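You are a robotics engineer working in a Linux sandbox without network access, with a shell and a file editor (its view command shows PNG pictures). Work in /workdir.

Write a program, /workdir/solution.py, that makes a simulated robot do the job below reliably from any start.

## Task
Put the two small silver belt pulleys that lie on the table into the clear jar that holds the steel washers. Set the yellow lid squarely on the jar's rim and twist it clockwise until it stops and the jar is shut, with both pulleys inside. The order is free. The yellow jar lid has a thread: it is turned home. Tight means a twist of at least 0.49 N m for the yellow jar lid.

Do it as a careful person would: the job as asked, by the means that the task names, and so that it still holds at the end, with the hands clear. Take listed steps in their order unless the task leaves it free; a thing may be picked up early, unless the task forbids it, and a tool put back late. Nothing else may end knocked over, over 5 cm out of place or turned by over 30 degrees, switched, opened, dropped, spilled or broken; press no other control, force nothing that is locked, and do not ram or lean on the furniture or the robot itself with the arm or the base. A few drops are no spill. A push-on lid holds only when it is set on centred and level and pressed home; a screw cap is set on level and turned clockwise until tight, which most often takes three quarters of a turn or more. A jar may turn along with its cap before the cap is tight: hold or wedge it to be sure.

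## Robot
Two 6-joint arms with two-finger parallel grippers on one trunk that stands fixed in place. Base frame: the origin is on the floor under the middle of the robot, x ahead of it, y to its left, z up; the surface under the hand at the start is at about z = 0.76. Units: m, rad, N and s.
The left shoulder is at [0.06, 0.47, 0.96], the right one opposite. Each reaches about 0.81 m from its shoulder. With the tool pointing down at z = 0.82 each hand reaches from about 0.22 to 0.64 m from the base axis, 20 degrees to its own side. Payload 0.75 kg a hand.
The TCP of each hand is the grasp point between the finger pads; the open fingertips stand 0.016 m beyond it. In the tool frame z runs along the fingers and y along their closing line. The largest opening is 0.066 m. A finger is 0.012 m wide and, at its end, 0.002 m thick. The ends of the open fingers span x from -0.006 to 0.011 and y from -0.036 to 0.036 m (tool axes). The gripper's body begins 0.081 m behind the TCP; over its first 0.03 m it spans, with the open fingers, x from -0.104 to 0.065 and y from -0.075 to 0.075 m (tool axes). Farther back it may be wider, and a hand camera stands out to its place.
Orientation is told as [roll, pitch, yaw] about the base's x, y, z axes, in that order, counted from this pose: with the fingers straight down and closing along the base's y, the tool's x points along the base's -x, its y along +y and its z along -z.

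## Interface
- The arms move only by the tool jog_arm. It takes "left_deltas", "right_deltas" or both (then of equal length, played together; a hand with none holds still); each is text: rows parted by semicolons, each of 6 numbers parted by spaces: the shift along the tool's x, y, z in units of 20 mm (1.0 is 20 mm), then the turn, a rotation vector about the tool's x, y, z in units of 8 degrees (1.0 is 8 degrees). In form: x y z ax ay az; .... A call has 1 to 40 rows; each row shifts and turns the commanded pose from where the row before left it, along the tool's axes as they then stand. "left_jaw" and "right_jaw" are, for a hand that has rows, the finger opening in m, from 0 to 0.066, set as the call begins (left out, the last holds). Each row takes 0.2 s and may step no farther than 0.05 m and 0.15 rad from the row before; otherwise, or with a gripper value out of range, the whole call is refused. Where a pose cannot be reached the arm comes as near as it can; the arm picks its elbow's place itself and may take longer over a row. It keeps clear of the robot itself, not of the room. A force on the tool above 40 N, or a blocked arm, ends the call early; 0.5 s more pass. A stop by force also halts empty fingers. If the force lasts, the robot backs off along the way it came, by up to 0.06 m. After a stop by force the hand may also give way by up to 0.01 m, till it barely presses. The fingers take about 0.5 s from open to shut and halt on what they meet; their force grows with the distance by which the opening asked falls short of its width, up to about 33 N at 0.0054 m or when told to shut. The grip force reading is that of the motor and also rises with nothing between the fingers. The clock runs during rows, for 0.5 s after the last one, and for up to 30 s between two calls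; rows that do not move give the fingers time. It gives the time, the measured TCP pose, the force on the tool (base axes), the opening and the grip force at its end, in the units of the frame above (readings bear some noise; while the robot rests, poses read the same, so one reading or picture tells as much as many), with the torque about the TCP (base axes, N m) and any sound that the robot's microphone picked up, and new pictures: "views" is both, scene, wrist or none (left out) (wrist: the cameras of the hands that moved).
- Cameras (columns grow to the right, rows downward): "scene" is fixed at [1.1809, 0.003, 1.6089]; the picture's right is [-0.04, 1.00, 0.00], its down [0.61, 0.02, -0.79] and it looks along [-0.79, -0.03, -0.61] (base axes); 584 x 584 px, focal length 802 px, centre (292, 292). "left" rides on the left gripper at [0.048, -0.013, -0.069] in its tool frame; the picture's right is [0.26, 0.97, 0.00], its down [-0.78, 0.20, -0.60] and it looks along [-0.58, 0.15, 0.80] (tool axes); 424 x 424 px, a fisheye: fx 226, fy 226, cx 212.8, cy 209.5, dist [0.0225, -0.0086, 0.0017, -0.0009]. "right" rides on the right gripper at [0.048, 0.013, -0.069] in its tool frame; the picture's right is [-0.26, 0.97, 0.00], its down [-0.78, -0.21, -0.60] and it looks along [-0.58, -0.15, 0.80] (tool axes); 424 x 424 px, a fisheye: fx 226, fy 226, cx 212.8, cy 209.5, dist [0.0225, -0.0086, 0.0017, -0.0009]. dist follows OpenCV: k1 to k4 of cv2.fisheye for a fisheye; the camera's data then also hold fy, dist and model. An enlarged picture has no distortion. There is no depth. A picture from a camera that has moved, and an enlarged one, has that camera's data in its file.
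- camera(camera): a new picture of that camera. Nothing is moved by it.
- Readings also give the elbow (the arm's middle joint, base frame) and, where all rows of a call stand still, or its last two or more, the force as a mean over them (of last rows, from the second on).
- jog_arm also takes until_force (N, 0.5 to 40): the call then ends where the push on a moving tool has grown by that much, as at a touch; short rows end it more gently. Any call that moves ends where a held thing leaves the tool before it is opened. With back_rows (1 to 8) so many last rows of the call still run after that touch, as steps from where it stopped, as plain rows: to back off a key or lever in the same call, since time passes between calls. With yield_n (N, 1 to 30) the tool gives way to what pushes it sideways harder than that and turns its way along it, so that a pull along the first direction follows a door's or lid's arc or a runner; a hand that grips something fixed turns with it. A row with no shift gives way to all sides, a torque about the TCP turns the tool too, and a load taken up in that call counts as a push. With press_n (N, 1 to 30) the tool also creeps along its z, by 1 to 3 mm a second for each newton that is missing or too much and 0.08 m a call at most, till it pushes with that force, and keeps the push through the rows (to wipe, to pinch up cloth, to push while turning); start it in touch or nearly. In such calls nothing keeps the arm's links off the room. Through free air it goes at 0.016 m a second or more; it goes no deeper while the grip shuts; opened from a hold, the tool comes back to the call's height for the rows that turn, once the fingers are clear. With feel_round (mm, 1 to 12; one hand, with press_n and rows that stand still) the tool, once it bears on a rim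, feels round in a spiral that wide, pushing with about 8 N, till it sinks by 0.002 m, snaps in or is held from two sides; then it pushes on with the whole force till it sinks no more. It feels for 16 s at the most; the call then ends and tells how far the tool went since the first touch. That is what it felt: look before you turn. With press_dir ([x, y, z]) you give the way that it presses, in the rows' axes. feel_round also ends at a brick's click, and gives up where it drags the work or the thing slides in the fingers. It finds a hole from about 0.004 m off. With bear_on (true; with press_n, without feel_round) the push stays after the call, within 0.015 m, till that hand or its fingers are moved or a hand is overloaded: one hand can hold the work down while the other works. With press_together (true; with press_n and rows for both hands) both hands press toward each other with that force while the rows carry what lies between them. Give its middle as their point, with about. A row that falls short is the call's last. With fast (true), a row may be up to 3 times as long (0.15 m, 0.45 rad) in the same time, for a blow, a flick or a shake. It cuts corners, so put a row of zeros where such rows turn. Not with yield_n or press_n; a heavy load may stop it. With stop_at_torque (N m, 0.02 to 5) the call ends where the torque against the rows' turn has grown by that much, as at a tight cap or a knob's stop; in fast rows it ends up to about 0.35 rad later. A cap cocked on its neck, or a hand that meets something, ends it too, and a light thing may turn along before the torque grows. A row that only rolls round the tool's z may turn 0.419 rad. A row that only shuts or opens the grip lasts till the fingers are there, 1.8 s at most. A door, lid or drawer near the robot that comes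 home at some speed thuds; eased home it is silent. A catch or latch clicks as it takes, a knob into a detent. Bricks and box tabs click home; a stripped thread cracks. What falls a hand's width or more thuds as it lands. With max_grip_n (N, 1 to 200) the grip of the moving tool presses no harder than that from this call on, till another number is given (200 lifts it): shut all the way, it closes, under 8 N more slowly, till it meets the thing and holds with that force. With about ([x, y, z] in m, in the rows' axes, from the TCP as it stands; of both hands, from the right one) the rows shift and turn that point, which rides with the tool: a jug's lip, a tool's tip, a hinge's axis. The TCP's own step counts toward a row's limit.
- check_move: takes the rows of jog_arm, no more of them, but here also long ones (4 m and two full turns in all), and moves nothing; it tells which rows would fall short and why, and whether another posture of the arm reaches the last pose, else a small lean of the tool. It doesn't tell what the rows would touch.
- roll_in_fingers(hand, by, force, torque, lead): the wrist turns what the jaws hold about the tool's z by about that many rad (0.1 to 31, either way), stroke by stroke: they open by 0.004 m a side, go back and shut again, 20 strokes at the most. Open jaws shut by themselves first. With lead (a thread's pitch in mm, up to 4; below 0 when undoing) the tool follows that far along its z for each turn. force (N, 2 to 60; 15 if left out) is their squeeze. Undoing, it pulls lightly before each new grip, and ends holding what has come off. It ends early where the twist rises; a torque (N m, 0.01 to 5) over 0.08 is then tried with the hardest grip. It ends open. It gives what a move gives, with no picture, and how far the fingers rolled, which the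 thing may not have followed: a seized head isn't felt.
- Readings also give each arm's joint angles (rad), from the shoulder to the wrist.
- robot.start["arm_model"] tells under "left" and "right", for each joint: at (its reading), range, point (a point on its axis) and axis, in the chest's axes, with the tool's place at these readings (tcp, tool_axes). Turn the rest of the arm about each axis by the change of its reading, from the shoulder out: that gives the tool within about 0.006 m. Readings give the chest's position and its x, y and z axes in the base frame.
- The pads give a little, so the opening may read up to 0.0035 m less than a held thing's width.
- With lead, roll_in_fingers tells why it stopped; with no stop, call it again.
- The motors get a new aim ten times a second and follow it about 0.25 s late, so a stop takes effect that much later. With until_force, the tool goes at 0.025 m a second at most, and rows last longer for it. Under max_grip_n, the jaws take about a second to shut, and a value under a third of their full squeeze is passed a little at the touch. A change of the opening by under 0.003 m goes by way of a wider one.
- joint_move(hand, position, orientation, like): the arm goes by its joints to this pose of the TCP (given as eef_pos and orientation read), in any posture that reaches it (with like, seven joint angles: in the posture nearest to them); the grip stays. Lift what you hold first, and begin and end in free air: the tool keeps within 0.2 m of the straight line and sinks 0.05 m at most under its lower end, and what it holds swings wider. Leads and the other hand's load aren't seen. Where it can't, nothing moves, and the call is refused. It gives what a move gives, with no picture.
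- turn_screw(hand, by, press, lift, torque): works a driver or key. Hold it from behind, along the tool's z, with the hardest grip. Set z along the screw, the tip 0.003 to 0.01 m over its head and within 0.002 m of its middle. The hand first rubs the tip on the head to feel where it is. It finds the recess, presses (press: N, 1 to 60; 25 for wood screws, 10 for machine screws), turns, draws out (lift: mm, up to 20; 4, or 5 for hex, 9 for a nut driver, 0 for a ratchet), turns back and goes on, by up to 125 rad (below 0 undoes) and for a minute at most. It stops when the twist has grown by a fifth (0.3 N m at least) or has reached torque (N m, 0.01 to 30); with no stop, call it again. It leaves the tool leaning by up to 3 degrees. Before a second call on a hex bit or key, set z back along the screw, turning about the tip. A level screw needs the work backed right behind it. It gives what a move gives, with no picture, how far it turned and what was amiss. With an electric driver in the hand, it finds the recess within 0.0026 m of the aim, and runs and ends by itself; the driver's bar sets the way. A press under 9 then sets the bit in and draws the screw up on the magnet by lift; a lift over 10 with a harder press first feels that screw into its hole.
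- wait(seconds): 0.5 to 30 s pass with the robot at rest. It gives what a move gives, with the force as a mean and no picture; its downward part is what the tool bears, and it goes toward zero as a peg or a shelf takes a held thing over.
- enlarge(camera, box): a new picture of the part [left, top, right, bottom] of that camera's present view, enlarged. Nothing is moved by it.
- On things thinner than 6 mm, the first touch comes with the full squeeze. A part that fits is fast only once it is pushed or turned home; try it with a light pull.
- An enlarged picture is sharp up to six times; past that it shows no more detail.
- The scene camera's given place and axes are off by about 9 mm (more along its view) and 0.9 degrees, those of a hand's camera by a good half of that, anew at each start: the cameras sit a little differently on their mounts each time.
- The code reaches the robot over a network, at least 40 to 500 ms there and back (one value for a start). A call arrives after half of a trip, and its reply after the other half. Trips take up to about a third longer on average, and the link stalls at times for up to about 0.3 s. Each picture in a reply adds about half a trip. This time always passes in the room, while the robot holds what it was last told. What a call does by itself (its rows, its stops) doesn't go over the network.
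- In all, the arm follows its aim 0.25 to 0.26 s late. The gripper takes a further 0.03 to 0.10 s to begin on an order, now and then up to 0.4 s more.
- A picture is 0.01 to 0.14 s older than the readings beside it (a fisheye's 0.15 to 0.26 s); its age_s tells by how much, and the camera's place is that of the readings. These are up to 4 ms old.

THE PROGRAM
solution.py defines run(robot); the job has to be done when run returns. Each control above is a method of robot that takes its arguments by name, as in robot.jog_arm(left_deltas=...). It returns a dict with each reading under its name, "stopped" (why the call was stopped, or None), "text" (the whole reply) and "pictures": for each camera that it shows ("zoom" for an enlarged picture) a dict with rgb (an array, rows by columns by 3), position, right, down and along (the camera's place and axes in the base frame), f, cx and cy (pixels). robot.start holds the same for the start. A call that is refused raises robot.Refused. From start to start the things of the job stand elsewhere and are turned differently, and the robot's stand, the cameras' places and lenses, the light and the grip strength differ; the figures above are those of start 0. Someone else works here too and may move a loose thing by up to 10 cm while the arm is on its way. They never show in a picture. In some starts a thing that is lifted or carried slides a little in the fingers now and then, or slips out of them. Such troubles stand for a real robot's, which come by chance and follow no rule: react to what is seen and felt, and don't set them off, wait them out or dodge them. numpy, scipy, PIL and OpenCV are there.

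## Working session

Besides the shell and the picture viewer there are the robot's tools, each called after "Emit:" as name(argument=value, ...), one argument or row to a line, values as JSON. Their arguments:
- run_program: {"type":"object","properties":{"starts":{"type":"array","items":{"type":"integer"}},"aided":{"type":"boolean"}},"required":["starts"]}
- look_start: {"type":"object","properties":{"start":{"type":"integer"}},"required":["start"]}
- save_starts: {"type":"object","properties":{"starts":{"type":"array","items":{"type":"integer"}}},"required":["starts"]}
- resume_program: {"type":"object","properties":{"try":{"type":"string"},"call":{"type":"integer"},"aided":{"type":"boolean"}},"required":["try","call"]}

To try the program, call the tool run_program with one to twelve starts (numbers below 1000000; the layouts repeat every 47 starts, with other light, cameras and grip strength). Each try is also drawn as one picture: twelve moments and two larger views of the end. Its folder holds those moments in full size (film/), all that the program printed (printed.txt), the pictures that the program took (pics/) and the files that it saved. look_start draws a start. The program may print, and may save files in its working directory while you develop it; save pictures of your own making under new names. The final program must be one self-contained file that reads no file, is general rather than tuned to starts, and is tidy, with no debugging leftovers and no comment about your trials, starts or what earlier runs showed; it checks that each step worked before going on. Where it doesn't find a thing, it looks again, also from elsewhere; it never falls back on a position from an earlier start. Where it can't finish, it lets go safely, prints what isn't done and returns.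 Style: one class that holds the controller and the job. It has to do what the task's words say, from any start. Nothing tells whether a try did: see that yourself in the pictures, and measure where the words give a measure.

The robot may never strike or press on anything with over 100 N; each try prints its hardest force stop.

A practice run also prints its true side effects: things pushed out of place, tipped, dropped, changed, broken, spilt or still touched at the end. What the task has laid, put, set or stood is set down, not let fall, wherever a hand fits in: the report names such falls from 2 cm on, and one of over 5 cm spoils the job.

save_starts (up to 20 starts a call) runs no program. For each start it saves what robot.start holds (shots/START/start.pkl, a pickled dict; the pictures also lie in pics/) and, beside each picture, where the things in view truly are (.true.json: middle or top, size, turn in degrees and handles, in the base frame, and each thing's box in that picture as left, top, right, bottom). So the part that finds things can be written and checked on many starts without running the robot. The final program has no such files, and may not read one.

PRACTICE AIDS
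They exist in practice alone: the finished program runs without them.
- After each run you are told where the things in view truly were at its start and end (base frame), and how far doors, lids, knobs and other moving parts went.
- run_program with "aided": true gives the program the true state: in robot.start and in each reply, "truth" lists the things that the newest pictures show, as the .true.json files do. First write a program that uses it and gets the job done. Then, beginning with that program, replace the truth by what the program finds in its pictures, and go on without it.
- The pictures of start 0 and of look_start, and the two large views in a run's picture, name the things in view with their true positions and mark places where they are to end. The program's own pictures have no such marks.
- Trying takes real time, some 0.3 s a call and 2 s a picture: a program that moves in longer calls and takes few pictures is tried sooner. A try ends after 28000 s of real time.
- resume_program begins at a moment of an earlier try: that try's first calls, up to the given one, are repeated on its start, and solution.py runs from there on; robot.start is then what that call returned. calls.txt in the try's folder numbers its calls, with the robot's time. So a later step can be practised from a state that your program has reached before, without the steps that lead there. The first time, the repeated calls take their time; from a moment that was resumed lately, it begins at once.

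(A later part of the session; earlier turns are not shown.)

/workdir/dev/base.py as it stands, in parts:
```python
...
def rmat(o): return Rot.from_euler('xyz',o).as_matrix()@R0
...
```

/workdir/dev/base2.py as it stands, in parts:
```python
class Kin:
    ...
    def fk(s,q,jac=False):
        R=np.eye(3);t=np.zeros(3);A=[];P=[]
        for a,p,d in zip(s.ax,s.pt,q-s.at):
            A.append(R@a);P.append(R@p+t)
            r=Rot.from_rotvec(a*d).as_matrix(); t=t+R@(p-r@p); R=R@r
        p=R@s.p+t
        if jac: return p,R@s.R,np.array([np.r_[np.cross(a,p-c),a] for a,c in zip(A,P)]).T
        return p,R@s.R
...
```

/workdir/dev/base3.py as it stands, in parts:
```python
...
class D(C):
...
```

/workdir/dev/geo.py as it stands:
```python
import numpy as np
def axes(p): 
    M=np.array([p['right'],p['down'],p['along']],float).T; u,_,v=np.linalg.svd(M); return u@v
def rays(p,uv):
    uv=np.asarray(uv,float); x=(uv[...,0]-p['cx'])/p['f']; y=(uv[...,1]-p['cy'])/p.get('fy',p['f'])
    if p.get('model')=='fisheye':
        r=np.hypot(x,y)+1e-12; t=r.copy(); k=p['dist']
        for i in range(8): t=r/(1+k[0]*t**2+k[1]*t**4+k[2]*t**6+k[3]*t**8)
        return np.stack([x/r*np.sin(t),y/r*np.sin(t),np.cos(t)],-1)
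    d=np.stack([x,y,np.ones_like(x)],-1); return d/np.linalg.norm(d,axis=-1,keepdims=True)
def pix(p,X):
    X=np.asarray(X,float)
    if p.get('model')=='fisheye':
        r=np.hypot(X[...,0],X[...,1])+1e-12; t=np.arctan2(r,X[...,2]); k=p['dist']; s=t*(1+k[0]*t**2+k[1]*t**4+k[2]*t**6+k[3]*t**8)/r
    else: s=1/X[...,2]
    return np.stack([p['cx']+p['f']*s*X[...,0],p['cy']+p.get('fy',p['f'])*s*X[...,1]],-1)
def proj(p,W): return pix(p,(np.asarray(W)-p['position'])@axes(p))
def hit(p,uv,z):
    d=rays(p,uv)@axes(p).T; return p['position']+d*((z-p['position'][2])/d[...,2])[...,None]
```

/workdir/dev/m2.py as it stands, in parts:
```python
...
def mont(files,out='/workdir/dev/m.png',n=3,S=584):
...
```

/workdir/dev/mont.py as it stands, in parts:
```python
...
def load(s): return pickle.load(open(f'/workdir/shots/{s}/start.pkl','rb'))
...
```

View /workdir/dev/m.png

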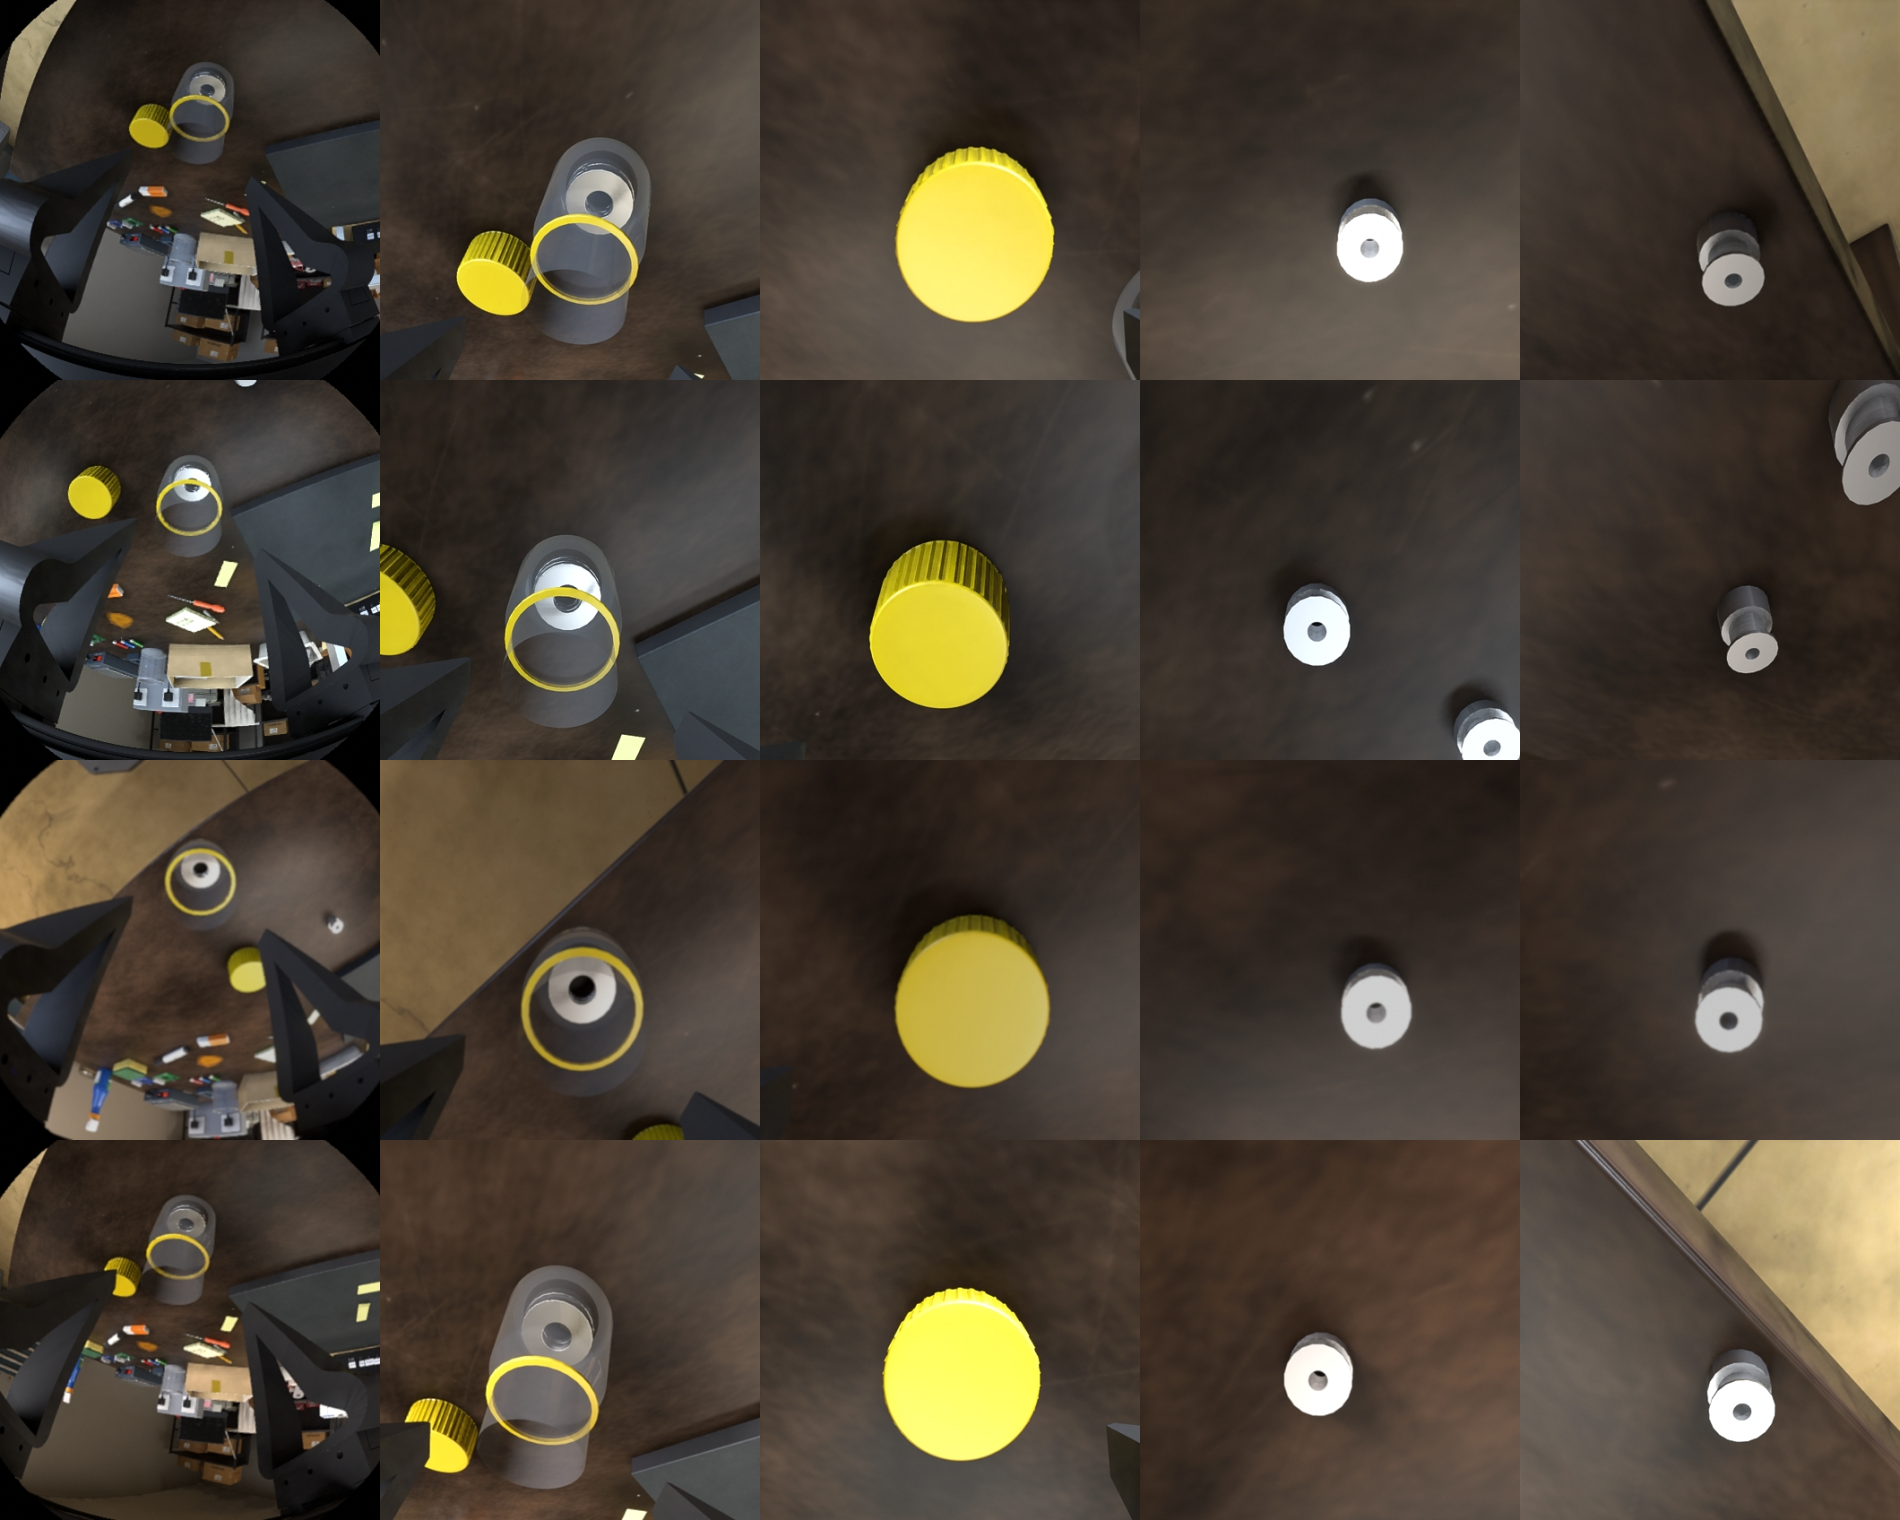

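View /workdir/dev/m1.png

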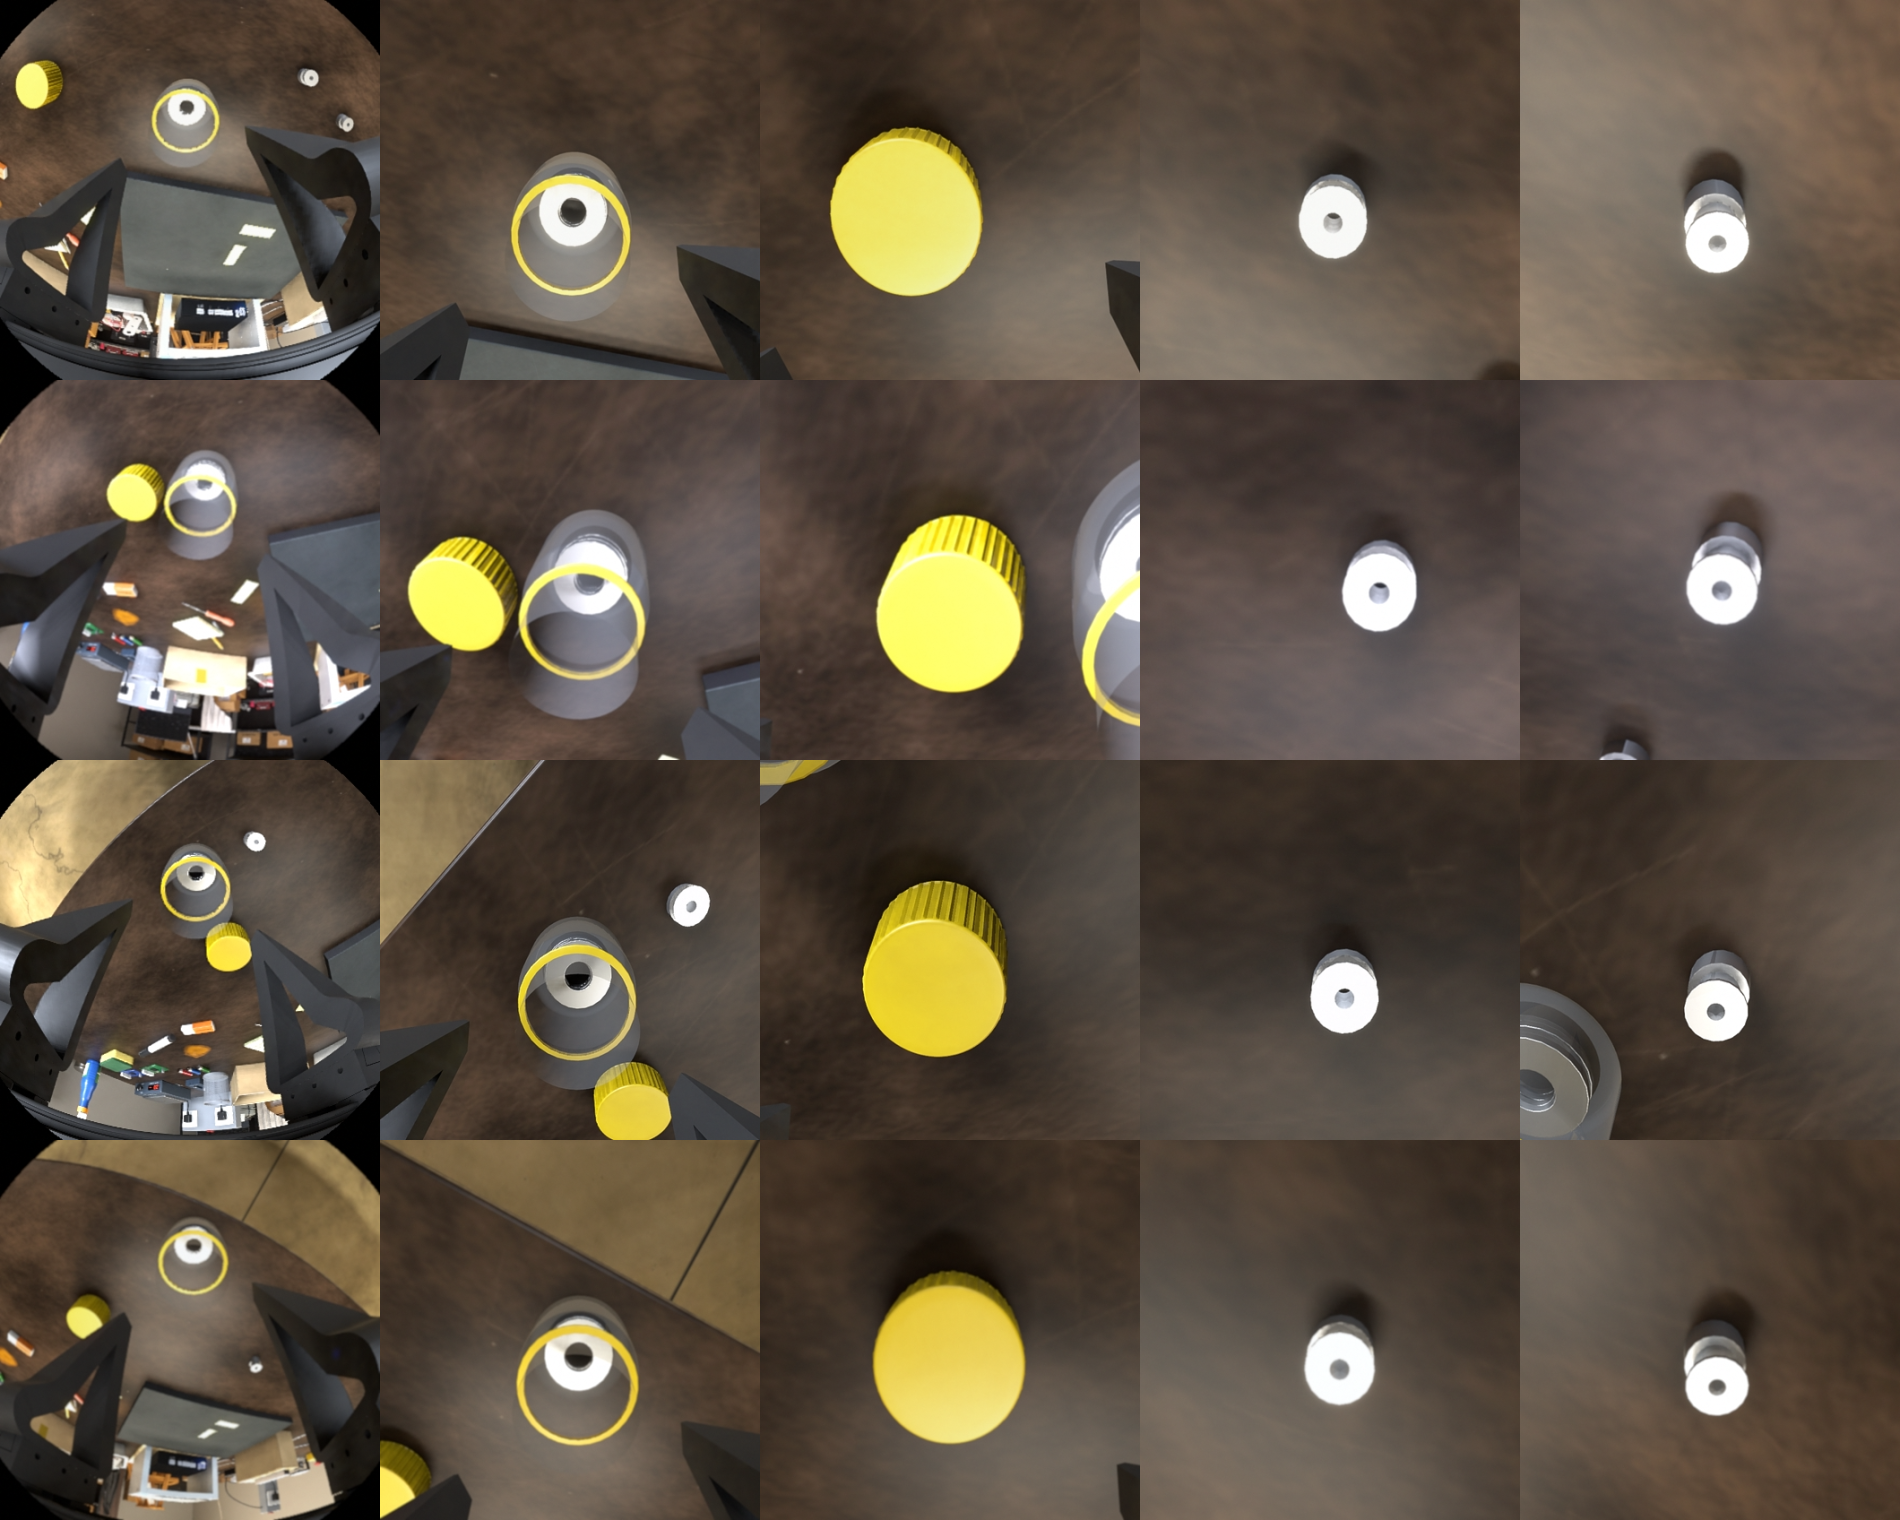

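```bash
cd /workdir/dev && cat > v.py <<'E'
import pickle,numpy as np,cv2
from scipy.ndimage import gaussian_filter1d
from scipy.optimize import least_squares
from kin import Kin,Rot,rmat
import geo
from geo import axes
np.set_printoptions(precision=2,suppress=True,linewidth=200)
def pix(p,X): return geo.pix(p,X)-0.5
def rays(p,uv): return geo.rays(p,np.asarray(uv)+0.5)
def proj(p,cam,W): return pix(p,(np.asarray(W)-cam[0])@cam[1])
def land(cam,d,z):
    d=d@cam[1].T; return cam[0][:2]+d[...,:2]*((z-cam[0][2])/d[...,2])[...,None]
def sample(p,cam,W):
    X=(W-cam[0])@cam[1]; uv=np.where(X[...,2:]>0.01,pix(p,X),-9).astype(np.float32)
    return cv2.remap(p['rgb'].astype(np.float32),uv[...,0],uv[...,1],cv2.INTER_LINEAR)
def ortho(p,cam,c,half,z,res=0.001):
    g=np.arange(-half,half,res); W=np.stack(np.broadcast_arrays(c[0]+g[:,None],c[1]+g[None],z),-1)
    return sample(p,cam,W),W[...,:2]
def yellow(im):
    r,g,b=np.moveaxis(im,-1,0); return (g-b-0.7*np.abs(r-g))/(g+b+30)
def disc(r,r0=-1):
    n=int(r+1); d=np.hypot(*np.mgrid[-n:n+1,-n:n+1]); return ((d<=r)&(d>r0)).astype(np.uint8)
def mean_in(im,k): return cv2.filter2D(im.astype(np.float32),-1,k.astype(np.float32)/k.sum(),borderType=cv2.BORDER_CONSTANT)
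def peaks(s,W,thr,sep):
    out=[]; s=s.copy()
    while s.max()>thr and len(out)<8:
        i=np.unravel_index(s.argmax(),s.shape); out.append((float(s[i]),W[i])); s[np.linalg.norm(W-W[i],axis=-1)<sep]=-9
    return out
RZ,RR=0.826,0.0245
def find(kind,p,cam,c,half):
    if kind=='jar':
        im,W=ortho(p,cam,c,half,RZ); y=yellow(cv2.GaussianBlur(im,(0,0),0.8))
        t=np.clip((cv2.morphologyEx(y,cv2.MORPH_TOPHAT,disc(6))-0.03)/0.1,0,1)*(y>0.08)
        s=np.max([mean_in(t,disc(r+1.5,r-1.5)) for r in (22.5,24.5,26.5)],0)-mean_in(t,disc(17))
        return peaks(s,W,0.25,0.04)
    if kind=='lid':
        im,W=ortho(p,cam,c,half,0.777); t=np.clip((yellow(im)-0.22)/0.1,0,1)
        t=cv2.morphologyEx(t,cv2.MORPH_OPEN,disc(5))
        s=(mean_in(t,disc(24))+mean_in(t,disc(32)))/2-mean_in(t,disc(55,38))
        return peaks(s,W,0.25,0.05)
    im,W=ortho(p,cam,c,half,0.776); w=np.log(im.min(2)+25)
    grey=im.min(2)>0.72*im.max(2)
    t=np.clip((cv2.morphologyEx(w,cv2.MORPH_TOPHAT,disc(17))-0.2)/0.5,0,2)
    s=mean_in(t*grey,disc(8.5,3))-3*mean_in(t,disc(26,16))
    return peaks(s,W,0.25,0.02)
A=np.arange(48)*np.pi/24; U=np.stack([np.cos(A),np.sin(A)],1)
def outline(kind,p,cam,c,w):
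    view=c-cam[0][:2]
    if kind=='lid':
        low=(view+0.0265*U)@np.eye(2); low=(low*U).sum(1)<0
        r=np.where(low,0.0262,0.0262); z=np.where(low,0.7605,0.789)
    else:
        r,z={'jar':(RR,RZ),'p':(0.009,0.776),'washer':(0.019,0.776)}[kind]; r=np.full(48,r); z=np.full(48,z)
    if kind=='jar': w+=0.002
    st=0.0001; t=np.arange(-w,w+1e-6,st); xy=c+U[:,None]*(r[:,None]+t)[...,None]
    W=np.concatenate([xy,np.broadcast_to(z[:,None,None],xy.shape[:2]+(1,))],2)
    im=sample(p,cam,W); ch=im[...,1]-im[...,2] if kind in('jar','lid') else im.min(2)
    if kind=='jar': g=-gaussian_filter1d(ch,11,axis=1,order=2,mode='nearest')*11**2*2
    else: g=-gaussian_filter1d(ch,3,axis=1,order=1,mode='nearest')*3*2.5
    i=g.argmax(1); k=np.arange(48); G=g[k,i]
    ok=(i>2)&(i<len(t)-3)&(G>max(6,0.25*np.percentile(G,75)))&(im.max(2).min(1)>0)
    d=(W[k,i]-cam[0])@cam[1]
    return d/np.linalg.norm(d,axis=1)[:,None],r,z,ok
def measure(kind,p,cam,c):
    Bm=np.stack([A*0+1,np.cos(A),np.sin(A),np.cos(2*A),np.sin(2*A)],1)
    for w in ((0.012,0.006,0.005) if kind=='lid' else (0.004,0.004) if kind=='jar' else (0.005,0.003,0.002) if kind=='p' else (0.005,0.003)):
        d,r,z,ok=outline(kind,p,cam,c,w)
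        if ok.sum()<16: return None
        xy=land(cam,d,z)
        f=lambda x:np.r_[((np.linalg.norm(xy-x[:2],axis=1)-r-Bm[:,[0,3,4]]@x[2:])/0.0003)[ok],x[2:]/(r[0]*np.array([.05,.02,.02]))]
        x=least_squares(f,np.r_[c,0,0,0],loss='soft_l1',x_scale=.001).x
        x=least_squares(f,x,loss='cauchy',x_scale=.001).x; c=x[:2]
    e=f(x)[:-3]; ok[ok]=np.abs(e)<2
    return dict(kind=kind,c=c,d=d[ok],r=r[ok],z=z[ok],B=Bm[ok],n=ok.sum(),rms=e[np.abs(e)<2].std()*.3,shape=x[2:]*1000)
def given(p): return np.array(p['position']),axes(p)
def draw(p,ms):
    im=p['rgb'][...,::-1].copy()
    for m in ms:
        for u in pix(p,m['d']): cv2.circle(im,tuple((u*8).round().astype(int).tolist()),8,(0,0,255),-1,cv2.LINE_AA,3)
    return im
if __name__=='__main__':
    from m2 import mont
    import time
    data={}; ims=[]
    for s in (1,2,3,5,7,8,14,22):
        log=pickle.load(open(f'../runs/013_start{s}/log.pkl','rb')); T={}
        for n,k,o in log:
            for t in o.get('truth') or []:
                nm={'washer jar':'jar','yellow jar lid':'lid','belt pulley':'p'}.get(t['name'])
                if t['name']=='steel washer' and t['centre'][2]>0.773: nm='washer'
                if nm: T[(nm,)+tuple(t['centre'][:2])]=1
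        T=list(T); views=[]; t0=time.time(); st={}
        for i,(n,k,o) in enumerate(log):
            if n!='enlarge': continue
            h=k['camera']; r=log[i-1][2]; obs=[]
            for p in (r['pictures'][h],o['pictures']['zoom']):
                cam=given(p); ms=[]; sh=None
                for j,t in sorted(enumerate(T),key=lambda a:a[1][0]):
                    u=proj(p,cam,[t[1],t[2],0.79])
                    if (u<20).any() or (u>404).any() or np.linalg.norm(cam[0][:2]-t[1:])>0.25: continue
                    if t[0]=='washer':
                        if sh is None: continue
                        c=np.array(t[1:])+sh*1.25
                    else:
                        c=find(t[0],p,cam,t[1:],0.08); c=sorted([x for x in c if np.linalg.norm(x[1]-t[1:])<0.035],key=lambda x:np.linalg.norm(x[1]-t[1:]))
                        if not c: st.setdefault(t[0]+'miss',[]).append(i); continue
                        c=c[0][1]
                    m=measure(t[0],p,cam,c)
                    if m is None or m['n']<28: st.setdefault(t[0]+'bad',[]).append(i); continue
                    if t[0]=='jar': sh=m['c']-t[1:]
                    m['j']=j; m['f']=p['f']; m['zoom']='model' not in p; ms.append(m); st.setdefault(t[0],[]).append(i)
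                obs+=ms
                if i%7==0: ims.append(draw(p,ms))
            views.append(dict(h=h,p=np.array(r[h+'_eef_pos']),R=rmat(r[h+'_orientation']),q=np.array(r[h+'_joint angles'])[[0,1,3,4,5,6]],cam=cam,obs=obs,pic=r['pictures'][h],open=r[h+'_opening']))
        print(s,len(T),{k:len(v) for k,v in st.items()},time.time()-t0); data[s]=(T,views,{'arm_model':log[0][2]['arm_model']})
    pickle.dump(data,open('d13.pkl','wb')); mont(ims[:20],n=5,S=380)
E
python3 v.py
```

```text
1 5 {'jar': 23, 'lid': 26, 'washer': 20, 'washerbad': 2, 'p': 20, 'pmiss': 1, 'jarmiss': 1, 'jarbad': 1} 1.9503870010375977
2 5 {'jar': 40, 'lidbad': 3, 'washer': 36, 'lid': 26, 'p': 54, 'pmiss': 2, 'washerbad': 4, 'jarbad': 1, 'lidmiss': 2, 'pbad': 4} 3.392235279083252
3 5 {'jar': 11, 'lid': 13, 'p': 26, 'washer': 11, 'lidbad': 4, 'lidmiss': 1, 'jarbad': 1, 'jarmiss': 1} 1.4834058284759521
5 5 {'jar': 21, 'washerbad': 5, 'washer': 16, 'lidbad': 4, 'pmiss': 3, 'lid': 16, 'p': 21, 'jarbad': 6, 'jarmiss': 3} 1.8917946815490723
7 5 {'jar': 18, 'lid': 10, 'p': 26, 'washer': 18, 'lidmiss': 3} 1.5413103103637695
8 5 {'jar': 16, 'lid': 18, 'washer': 15, 'jarbad': 1, 'lidmiss': 2, 'washerbad': 1, 'p': 18} 1.4748704433441162
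14 5 {'jar': 14, 'lid': 19, 'p': 24, 'washer': 13, 'lidmiss': 2, 'jarmiss': 1, 'washerbad': 1} 1.4591600894927979
22 5 {'jar': 10, 'lid': 13, 'p': 22, 'washer': 10, 'jarbad': 1, 'jarmiss': 1, 'lidmiss': 1, 'lidbad': 1} 1.2890124320983887
```

View /workdir/dev/m.png

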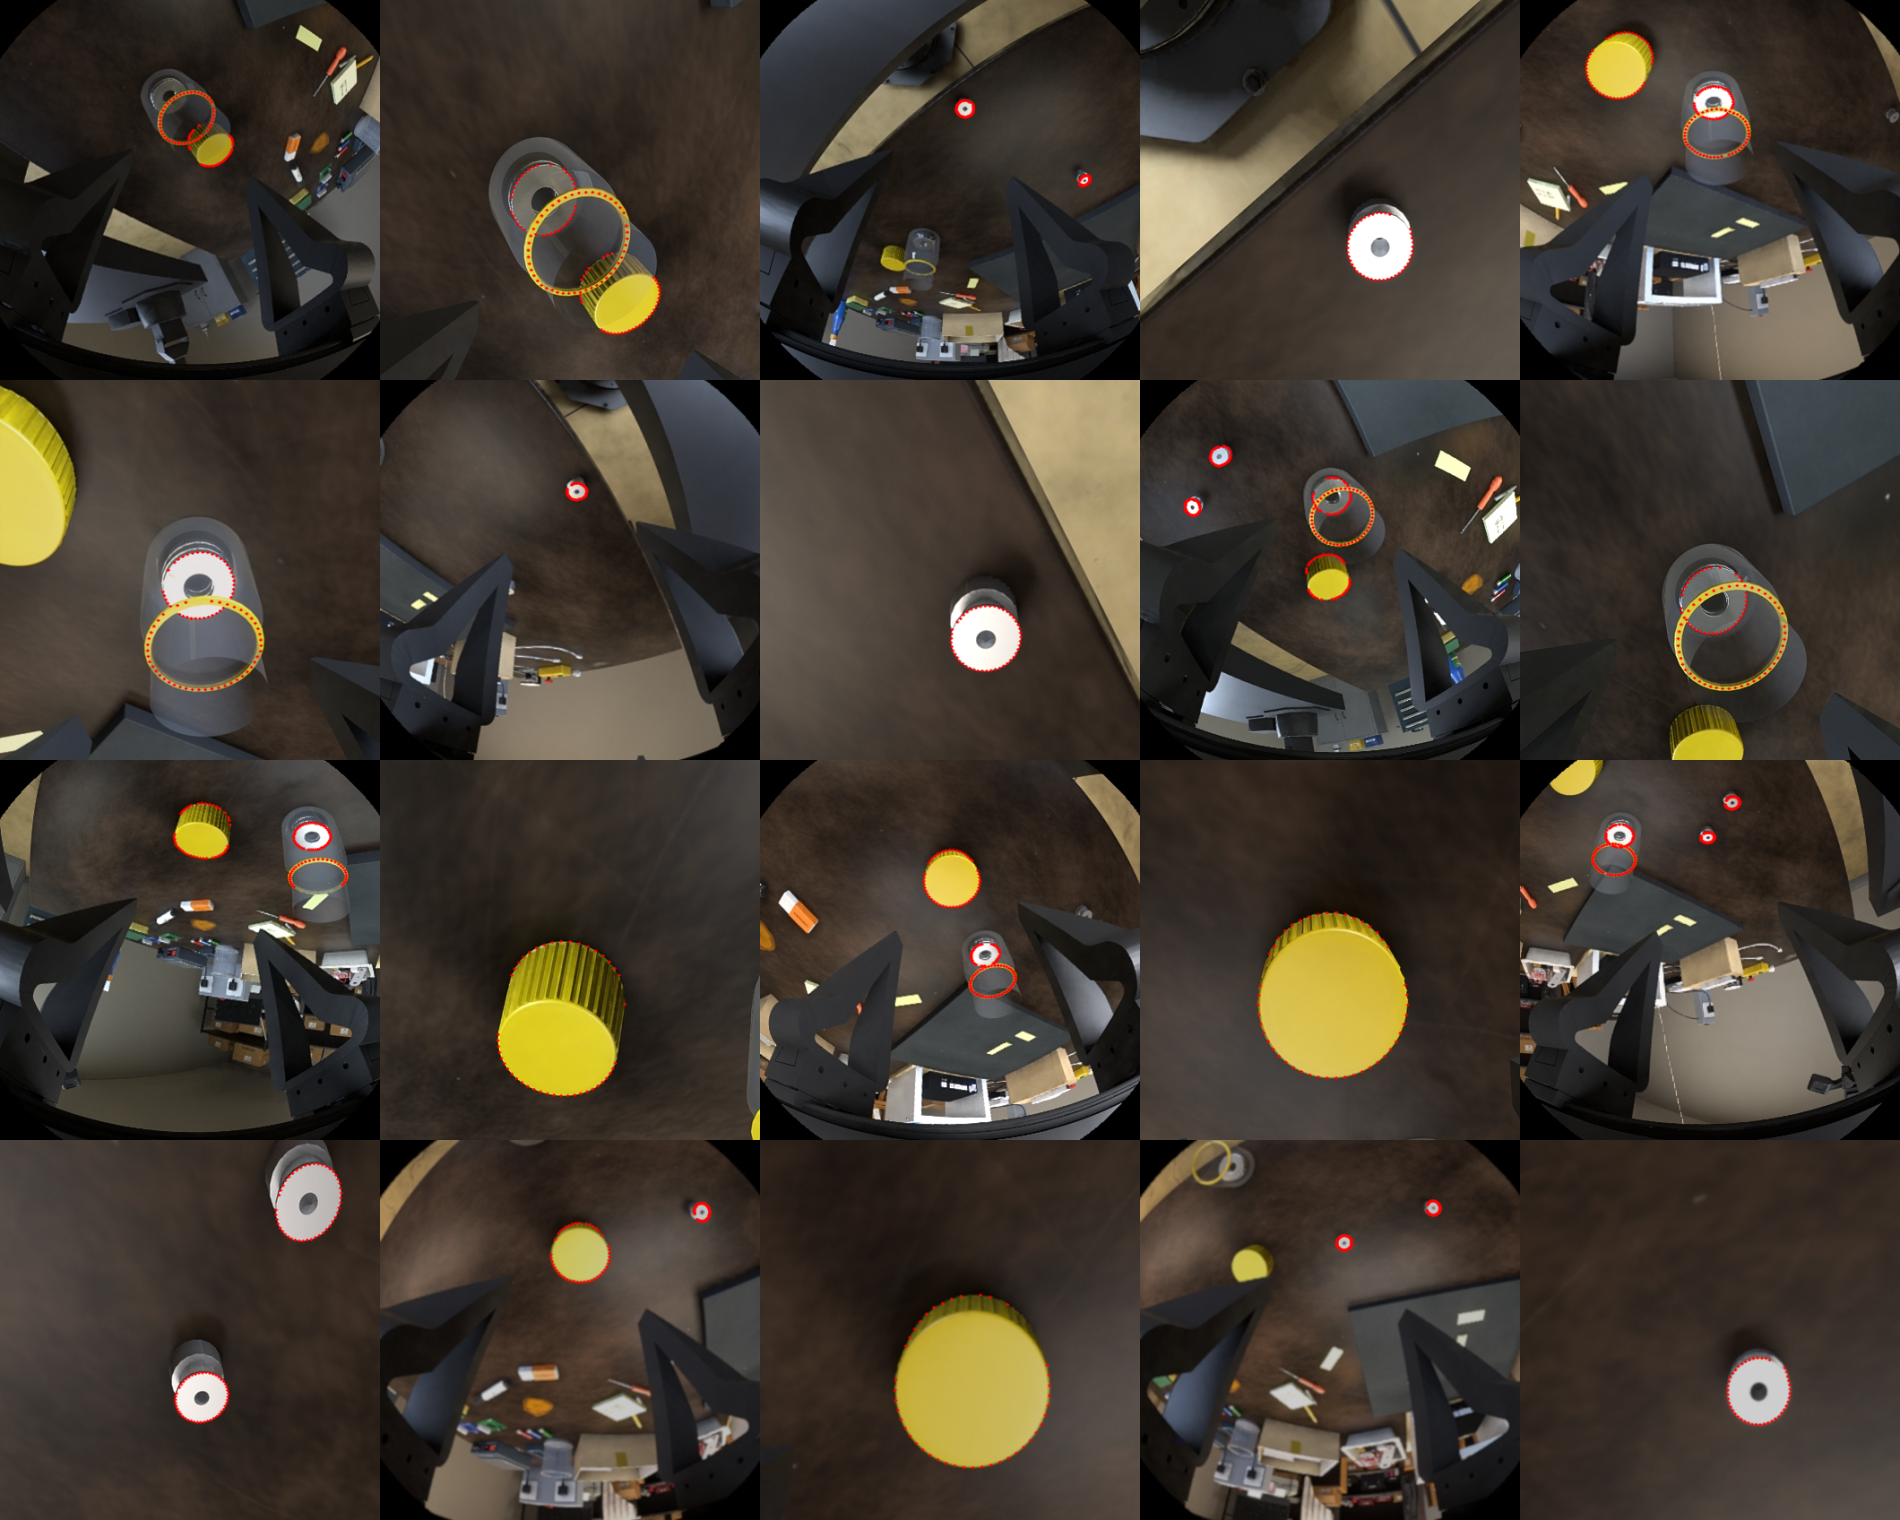

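```bash
cd /workdir/dev && cat > ba.py <<'E'
from v import *
import sys
data=pickle.load(open('d13.pkl','rb'))
DIM=dict(jar=[0,0],lid=[0,0],p=[0,0],washer=[0,0],lidlow=[0,0])
def prep(s):
    T,views,st=data[s]; K={h:Kin(st,h) for h in ('left','right')}
    for v in views:
        k=K[v['h']]; v['k']=k; v['fk']=k.fk(v['q'],True); v['m']=(v['R'].T@(v['cam'][0]-v['p']),v['R'].T@v['cam'][1])
        for m in v['obs']:
            px=np.linalg.norm(np.r_[m['c'],0.79]-v['cam'][0])/m['f']; 
            sp=np.hypot(0.5*px,0.0002 if m['kind']!='p' else 0.0001)
            C=np.eye(m['n'])*sp**2+m['B']@np.diag(np.array([np.hypot(.4*px,.00005),np.hypot(.3*px,.0002),np.hypot(.3*px,.0002),.15*px,.15*px])**2)@m['B'].T
            m['W']=np.linalg.cholesky(np.linalg.inv(C)).T
            m['P']=np.linalg.qr(m['W']@m['B'])[0].T@m['W']
    return T,views
def cam_of(v,x):
    p0,R0,J=v['fk']; dq=x[:6].copy(); dq[1:5]+=x[12:16]*J[2,1:5]
    dq[3]+=0; 
    p1,R1=v['k'].fk(v['q']+dq); R=R1@R0.T@v['R']; p=v['p']+p1-p0+x[16:19]+R@x[19:22]
    return p+R@(v['m'][0]+x[6:9]),R@Rot.from_rotvec(x[9:12]).as_matrix()@v['m'][1],p,R
def res_view(v,cam,X,D=DIM):
    r=[]
    for m in v['obs']:
        d=np.tile(D[m['kind']],(m['n'],1)).astype(float)
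        if m['kind']=='lid': d[m['z']<0.77]=D['lidlow']
        r.append(m['P']@(np.linalg.norm(land(cam,m['d'],m['z']+d[:,1])-X[m['j']],axis=1)-m['r']-d[:,0]))
    return np.concatenate(r) if r else np.zeros(0)
if __name__=='__main__':
  for s in data:
    T,views=prep(s); X0=np.array([t[1:] for t in T])
    for h in ('left','right'):
        V=[v for v in views if v['h']==h]
        if not V: continue
        for name,sag,sh in (('off',1e-6,1e-6),('sag',.1,1e-6),('sag+shift',.1,.02)):
            sig=np.r_[[.03]*6,[.004]*3,[.008]*3,[sag]*4,[sh]*3,[1e-6]*3,[.0004]*X0.size,.001,.004,.001,.001,.0003,.0002,.001,.001,.001,.001]
            def f(x):
                x=x*sig; X=X0+x[22:22+X0.size].reshape(-1,2); D=dict(zip(DIM,x[-10:].reshape(5,2)))
                return np.r_[np.concatenate([res_view(v,cam_of(v,x),X,D) for v in V]),x/sig]
            o=least_squares(f,sig*0,loss='soft_l1',max_nfev=12,diff_step=None); x=o.x*sig*1000
            print(s,h[0],name,'cost/n %.2f'%(2*o.cost/len(o.fun)),'dq',x[:6].round(0),'m',x[6:12].round(1),'sag',x[12:16].round(0),'sh',x[16:19].round(1),'dim',x[-10:].round(1))
E
time python3 ba.py
```

```text
1 l off cost/n 0.91 dq [ -4. -15.  11.  35. -28. 101.] m [10.5 -4.  -3.2 -4.4  1.5 -6.6] sag [ 0.  0. -0.  0.] sh [-0. -0.  0.] dim [ 0.1 -0.2 -0.2 -0.3 -0.1  0.  -0.4  0.5  0.5 -0.4]
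1 l sag cost/n 2.50 dq [ -5.  -6.   1.  38. -21.  64.] m [ 9.8 -2.6 -0.6  1.6  4.9 -4.6] sag [ 19. -18.  -1.   1.] sh [-0. -0. -0.] dim [-0.2  1.3 -0.4 -0.3 -0.   0.  -0.2  0.4  0.3 -0.2]
1 l sag+shift cost/n 1.34 dq [-14. -12.  -7.  33. -27.  75.] m [ 9.6 -2.5 -1.5  1.4  5.4 -5.3] sag [  5. -24.  -0. -27.] sh [-8.2 -0.8 -1. ] dim [-0.2  1.7 -0.3 -0.2 -0.1 -0.  -0.2  0.5  0.4 -0.3]
1 r off cost/n 1.06 dq [  8.  15.  -8. -37.   9.   9.] m [ 3.3  0.2 -3.5 -2.5  6.9  0.6] sag [ 0. -0. -0. -0.] sh [ 0.  0. -0.] dim [ 0.6 -0.   0.5  0.4  0.   0.  -0.1 -0.   0.4 -0.1]
1 r sag cost/n 1.36 dq [  6.   4.  -5. -34.   6.   3.] m [ 3.5  0.7 -0.1  0.3  3.8  0.2] sag [ -9.  -7.   0. -15.] sh [ 0.  0. -0.] dim [ 0.1 -0.8  0.1  0.  -0.   0.  -0.1  0.  -0.  -0. ]
1 r sag+shift cost/n 1.32 dq [ 11.   1.  -4. -40.  16.  15.] m [ 4.   0.8 -0.1  0.1  3.8  1.1] sag [-10.  -8.  -0.  -8.] sh [2.5 2.1 1.3] dim [ 0.5 -0.6  0.4  0.1 -0.  -0.  -0.1  0.   0.3 -0.1]
2 l off cost/n 0.75 dq [  2.   4.  -6. -24.  25.  13.] m [ 2.2 -4.1 -7.9  6.   6.  -1. ] sag [ 0. -0.  0. -0.] sh [ 0. -0. -0.] dim [ 0.6  1.   0.5  1.   0.1  0.1  0.   0.3  0.2 -0.1]
2 l sag cost/n 0.59 dq [  2.  13. -29. -23.  34.  12.] m [ 3.9 -4.5 -2.6  4.1 -2.5 -0.8] sag [ 27. -56.  38.  -8.] sh [ 0. -0.  0.] dim [ 0.8  0.6  0.5  1.5  0.  -0.1  0.   0.6  0.1  0.2]
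2 l sag+shift cost/n 0.54 dq [  5.  -3. -14. -22.  39.  12.] m [ 4.2 -4.4 -3.   4.  -5.4 -0.4] sag [  4. -27.  37. -10.] sh [ 3.9 -1.4 -1. ] dim [ 0.7 -0.1  0.4  0.7  0.  -0.  -0.1  0.3 -0.  -0.3]
2 r off cost/n 0.88 dq [ -9.  -2.  -4.  27.   7. -29.] m [ 8.5 -3.  -7.2 -6.2  2.  -1. ] sag [-0. -0.  0. -0.] sh [-0. -0.  0.] dim [ 0.7 -0.1  0.5  0.4 -0.  -0.  -0.1  0.1  0.2 -0.1]
2 r sag cost/n 0.90 dq [ -9. -11.  -1.  27.   7. -31.] m [ 8.4 -2.7 -6.6 -4.7  2.9 -0.9] sag [-11.   8.   7. -12.] sh [-0. -0.  0.] dim [ 0.7  0.   0.4  0.9 -0.  -0.1 -0.1  0.4 -0.  -0.2]
2 r sag+shift cost/n 0.87 dq [ -8.  -3.  -2.  28.   1. -30.] m [ 8.4 -2.8 -4.4 -4.9  3.  -1.1] sag [ -3.  12.  -1. -60.] sh [-0.4 -1.9  3. ] dim [ 0.7  0.2  0.6  0.4  0.  -0.  -0.1  0.2  0.2 -0.1]
3 l off cost/n 1.41 dq [-10.  13. -13.  36.  30. -91.] m [-1.7 -2.7 -2.6  5.3  4.   6.1] sag [ 0.  0.  0. -0.] sh [ 0.  0. -0.] dim [ 0.6  0.1  0.5  0.8  0.2  0.1  0.2 -0.7  0.5  0. ]
3 l sag cost/n 1.02 dq [-12.  29. -29.  38.  35. -96.] m [-0.5 -3.7  1.1  1.8 -1.2  0.8] sag [ 52. -55.  53.  23.] sh [0. 0. 0.] dim [ 0.7 -0.5  0.8  2.2  0.2 -0.   0.2 -1.4  0.5  0.7]
3 l sag+shift cost/n 0.76 dq [-12.   2. -10.  40.  50. -92.] m [-0.1 -3.5  0.3 -0.3 -6.3  6.7] sag [ 1. -5.  0. 11.] sh [ 6.7  1.7 -3.2] dim [ 0.6 -1.1  0.5  0.4  0.1  0.   0.  -0.6  0.4 -0. ]
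5 l off cost/n 1.03 dq [-17.   3. -15.  32.  40. -84.] m [-0.5  5.4 -2.5  2.6  3.5  4.9] sag [ 0. -0.  0. -0.] sh [ 0. -0. -0.] dim [ 0.6 -0.1  0.1  0.3  0.1 -0.  -0.   0.1  0.2 -0.2]
5 l sag cost/n 1.28 dq [-17.  -3. -21.  34.  45. -88.] m [-0.5  6.  -0.1  3.2  3.4  5.1] sag [ -3.  -9.   1. -49.] sh [0. 0. 0.] dim [ 0.6 -0.2  0.1  0.2  0.1  0.  -0.  -0.1  0.1 -0.1]
5 l sag+shift cost/n 1.92 dq [-11.  -0.   2.  37.  30. -39.] m [-0.8  4.5  0.3 -1.6  1.6  1.9] sag [ -1. -13.   0.   2.] sh [6.9 0.  6.1] dim [ 0.2 -0.2  0.   0.1  0.  -0.  -0.2 -0.   0.1 -0.1]
5 r off cost/n 1.17 dq [-10.   2.   2.  -1.  24. -23.] m [-0.1  2.7 -3.8 -3.5  3.4 -1.2] sag [ 0. -0. -0. -0.] sh [ 0.  0. -0.] dim [ 0.9  1.   0.6  0.6  0.1  0.1  0.3 -0.6  0.4 -0.7]
5 r sag cost/n 1.78 dq [ -9.   4. -11.  -3.  28. -30.] m [-0.2  2.5  0.  -2.9  2.6 -2.6] sag [  2. -15.  -1. -29.] sh [ 0. -0. -0.] dim [ 0.6  0.2  0.2 -0.   0.1  0.   0.1  0.   0.3 -0.2]
5 r sag+shift cost/n 0.88 dq [  3. -12.  -0.   0.  39. -21.] m [ 0.6  3.1 -0.  -0.5 -3.5 -1.9] sag [ -6. -19.   6.  14.] sh [ 9.3 -2.5 -2.4] dim [ 0.6  0.   0.5  0.3  0.1  0.   0.1 -0.2  0.2 -0.3]
7 r off cost/n 0.76 dq [  5.   7.  -7. -14.  18. -12.] m [-2.6  4.1 -9.8  8.   6.2 -1.6] sag [ 0. -0. -0. -0.] sh [ 0. -0. -0.] dim [ 0.7 -0.   0.7  0.8  0.1  0.1  0.4 -1.   0.5 -0.2]
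7 r sag cost/n 0.71 dq [  6.   9. -12. -14.  20. -11.] m [-2.3  3.8 -6.7  6.5  5.1 -1.3] sag [ 18. -17.   6. -30.] sh [0. 0. 0.] dim [ 0.8 -0.4  0.7  0.1  0.1  0.   0.4 -1.4  0.5 -0.6]
7 r sag+shift cost/n 0.90 dq [  7.  -2.  -6. -17.  19.  -8.] m [-1.7  2.6 -1.   1.1  1.  -1.1] sag [  6. -34.  -0. -38.] sh [ 2.9 -0.8  5.2] dim [ 0.5 -0.5  0.3  0.1  0.  -0.   0.1 -0.   0.2 -0. ]
8 l off cost/n 2.16 dq [-26.  12. -14.  68.  -3. -39.] m [-0.7 -1.6  2.6  5.5 -2.5  3.1] sag [-0.  0. -0.  0.] sh [-0.  0.  0.] dim [ 0.1  0.4  0.3  0.1  0.1  0.  -0.  -0.1  0.2 -0.1]
8 l sag cost/n 2.05 dq [-29.  -1.   5.  73.  -9. -40.] m [-1.2 -2.2  0.2  5.4 -2.2  3.3] sag [-26.  37.   3.  42.] sh [-0.  0. -0.] dim [-0.   0.6  0.3  0.1  0.2  0.  -0.  -0.2  0.2 -0.1]
8 l sag+shift cost/n 1.62 dq [-23.   6.   5.  85. -14. -43.] m [-0.6 -2.2  1.3  4.8 -1.1  3.4] sag [11. 41.  3. 41.] sh [-5.   6.3 -8.7] dim [ 0.2 -0.5  0.3  0.3  0.1  0.  -0.  -0.2  0.2 -0.1]
14 l off cost/n 0.51 dq [ -1.   1.  -2.   3.   2. -10.] m [ 4.1 -1.9 -5.5  9.9  0.2  1.1] sag [-0. -0. -0.  0.] sh [-0. -0. -0.] dim [ 0.5 -0.3  0.4  0.5  0.   0.   0.4 -0.8  0.2 -0.2]
14 l sag cost/n 0.63 dq [ -3. -14.  -2.   6.   3.  -9.] m [ 3.9 -3.  -1.9  5.2  1.1  1. ] sag [-10. -14.   3. -24.] sh [ 0. -0.  0.] dim [ 0.5 -0.3  0.3  0.3  0.   0.   0.3 -0.3  0.3 -0.2]
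14 l sag+shift cost/n 0.61 dq [-4. -9. -2.  6.  1. -9.] m [ 3.9 -3.  -1.2  5.2  1.   1. ] sag [-10. -19.   1. -27.] sh [ 0.6 -0.7  4.2] dim [ 0.4  0.1  0.3  0.1  0.   0.   0.3 -0.2  0.3 -0.2]
22 r off cost/n 1.36 dq [ 11.  -7.   6. -24. -10. -42.] m [ 5.8  2.9  0.  12.5 -4.4 -3.2] sag [-0. -0.  0.  0.] sh [-0. -0.  0.] dim [ 0.7 -1.3  0.6  0.6  0.1  0.   0.3 -0.4 -0.5 -0.7]
22 r sag cost/n 1.27 dq [ 11. -29.  18. -25. -21. -42.] m [ 4.2  2.6 -0.1 10.6  4.3 -3.3] sag [-30.  -2.  -6.  23.] sh [-0. -0. -0.] dim [ 0.6  0.1  0.6  0.9  0.1 -0.   0.3  0.1 -0.4 -0.6]
22 r sag+shift cost/n 1.07 dq [  9.  -4.  -3. -23. -24. -44.] m [ 3.7  3.   1.  13.   5.7 -3. ] sag [  2. -35.   4.   7.] sh [-4.3  0.7  2.4] dim [ 0.5  0.3  0.5  0.7  0.1  0.   0.3 -0.1 -0.2 -1.2]
real	0m35.455s
user	1m5.098s
sys	0m0.115s
```

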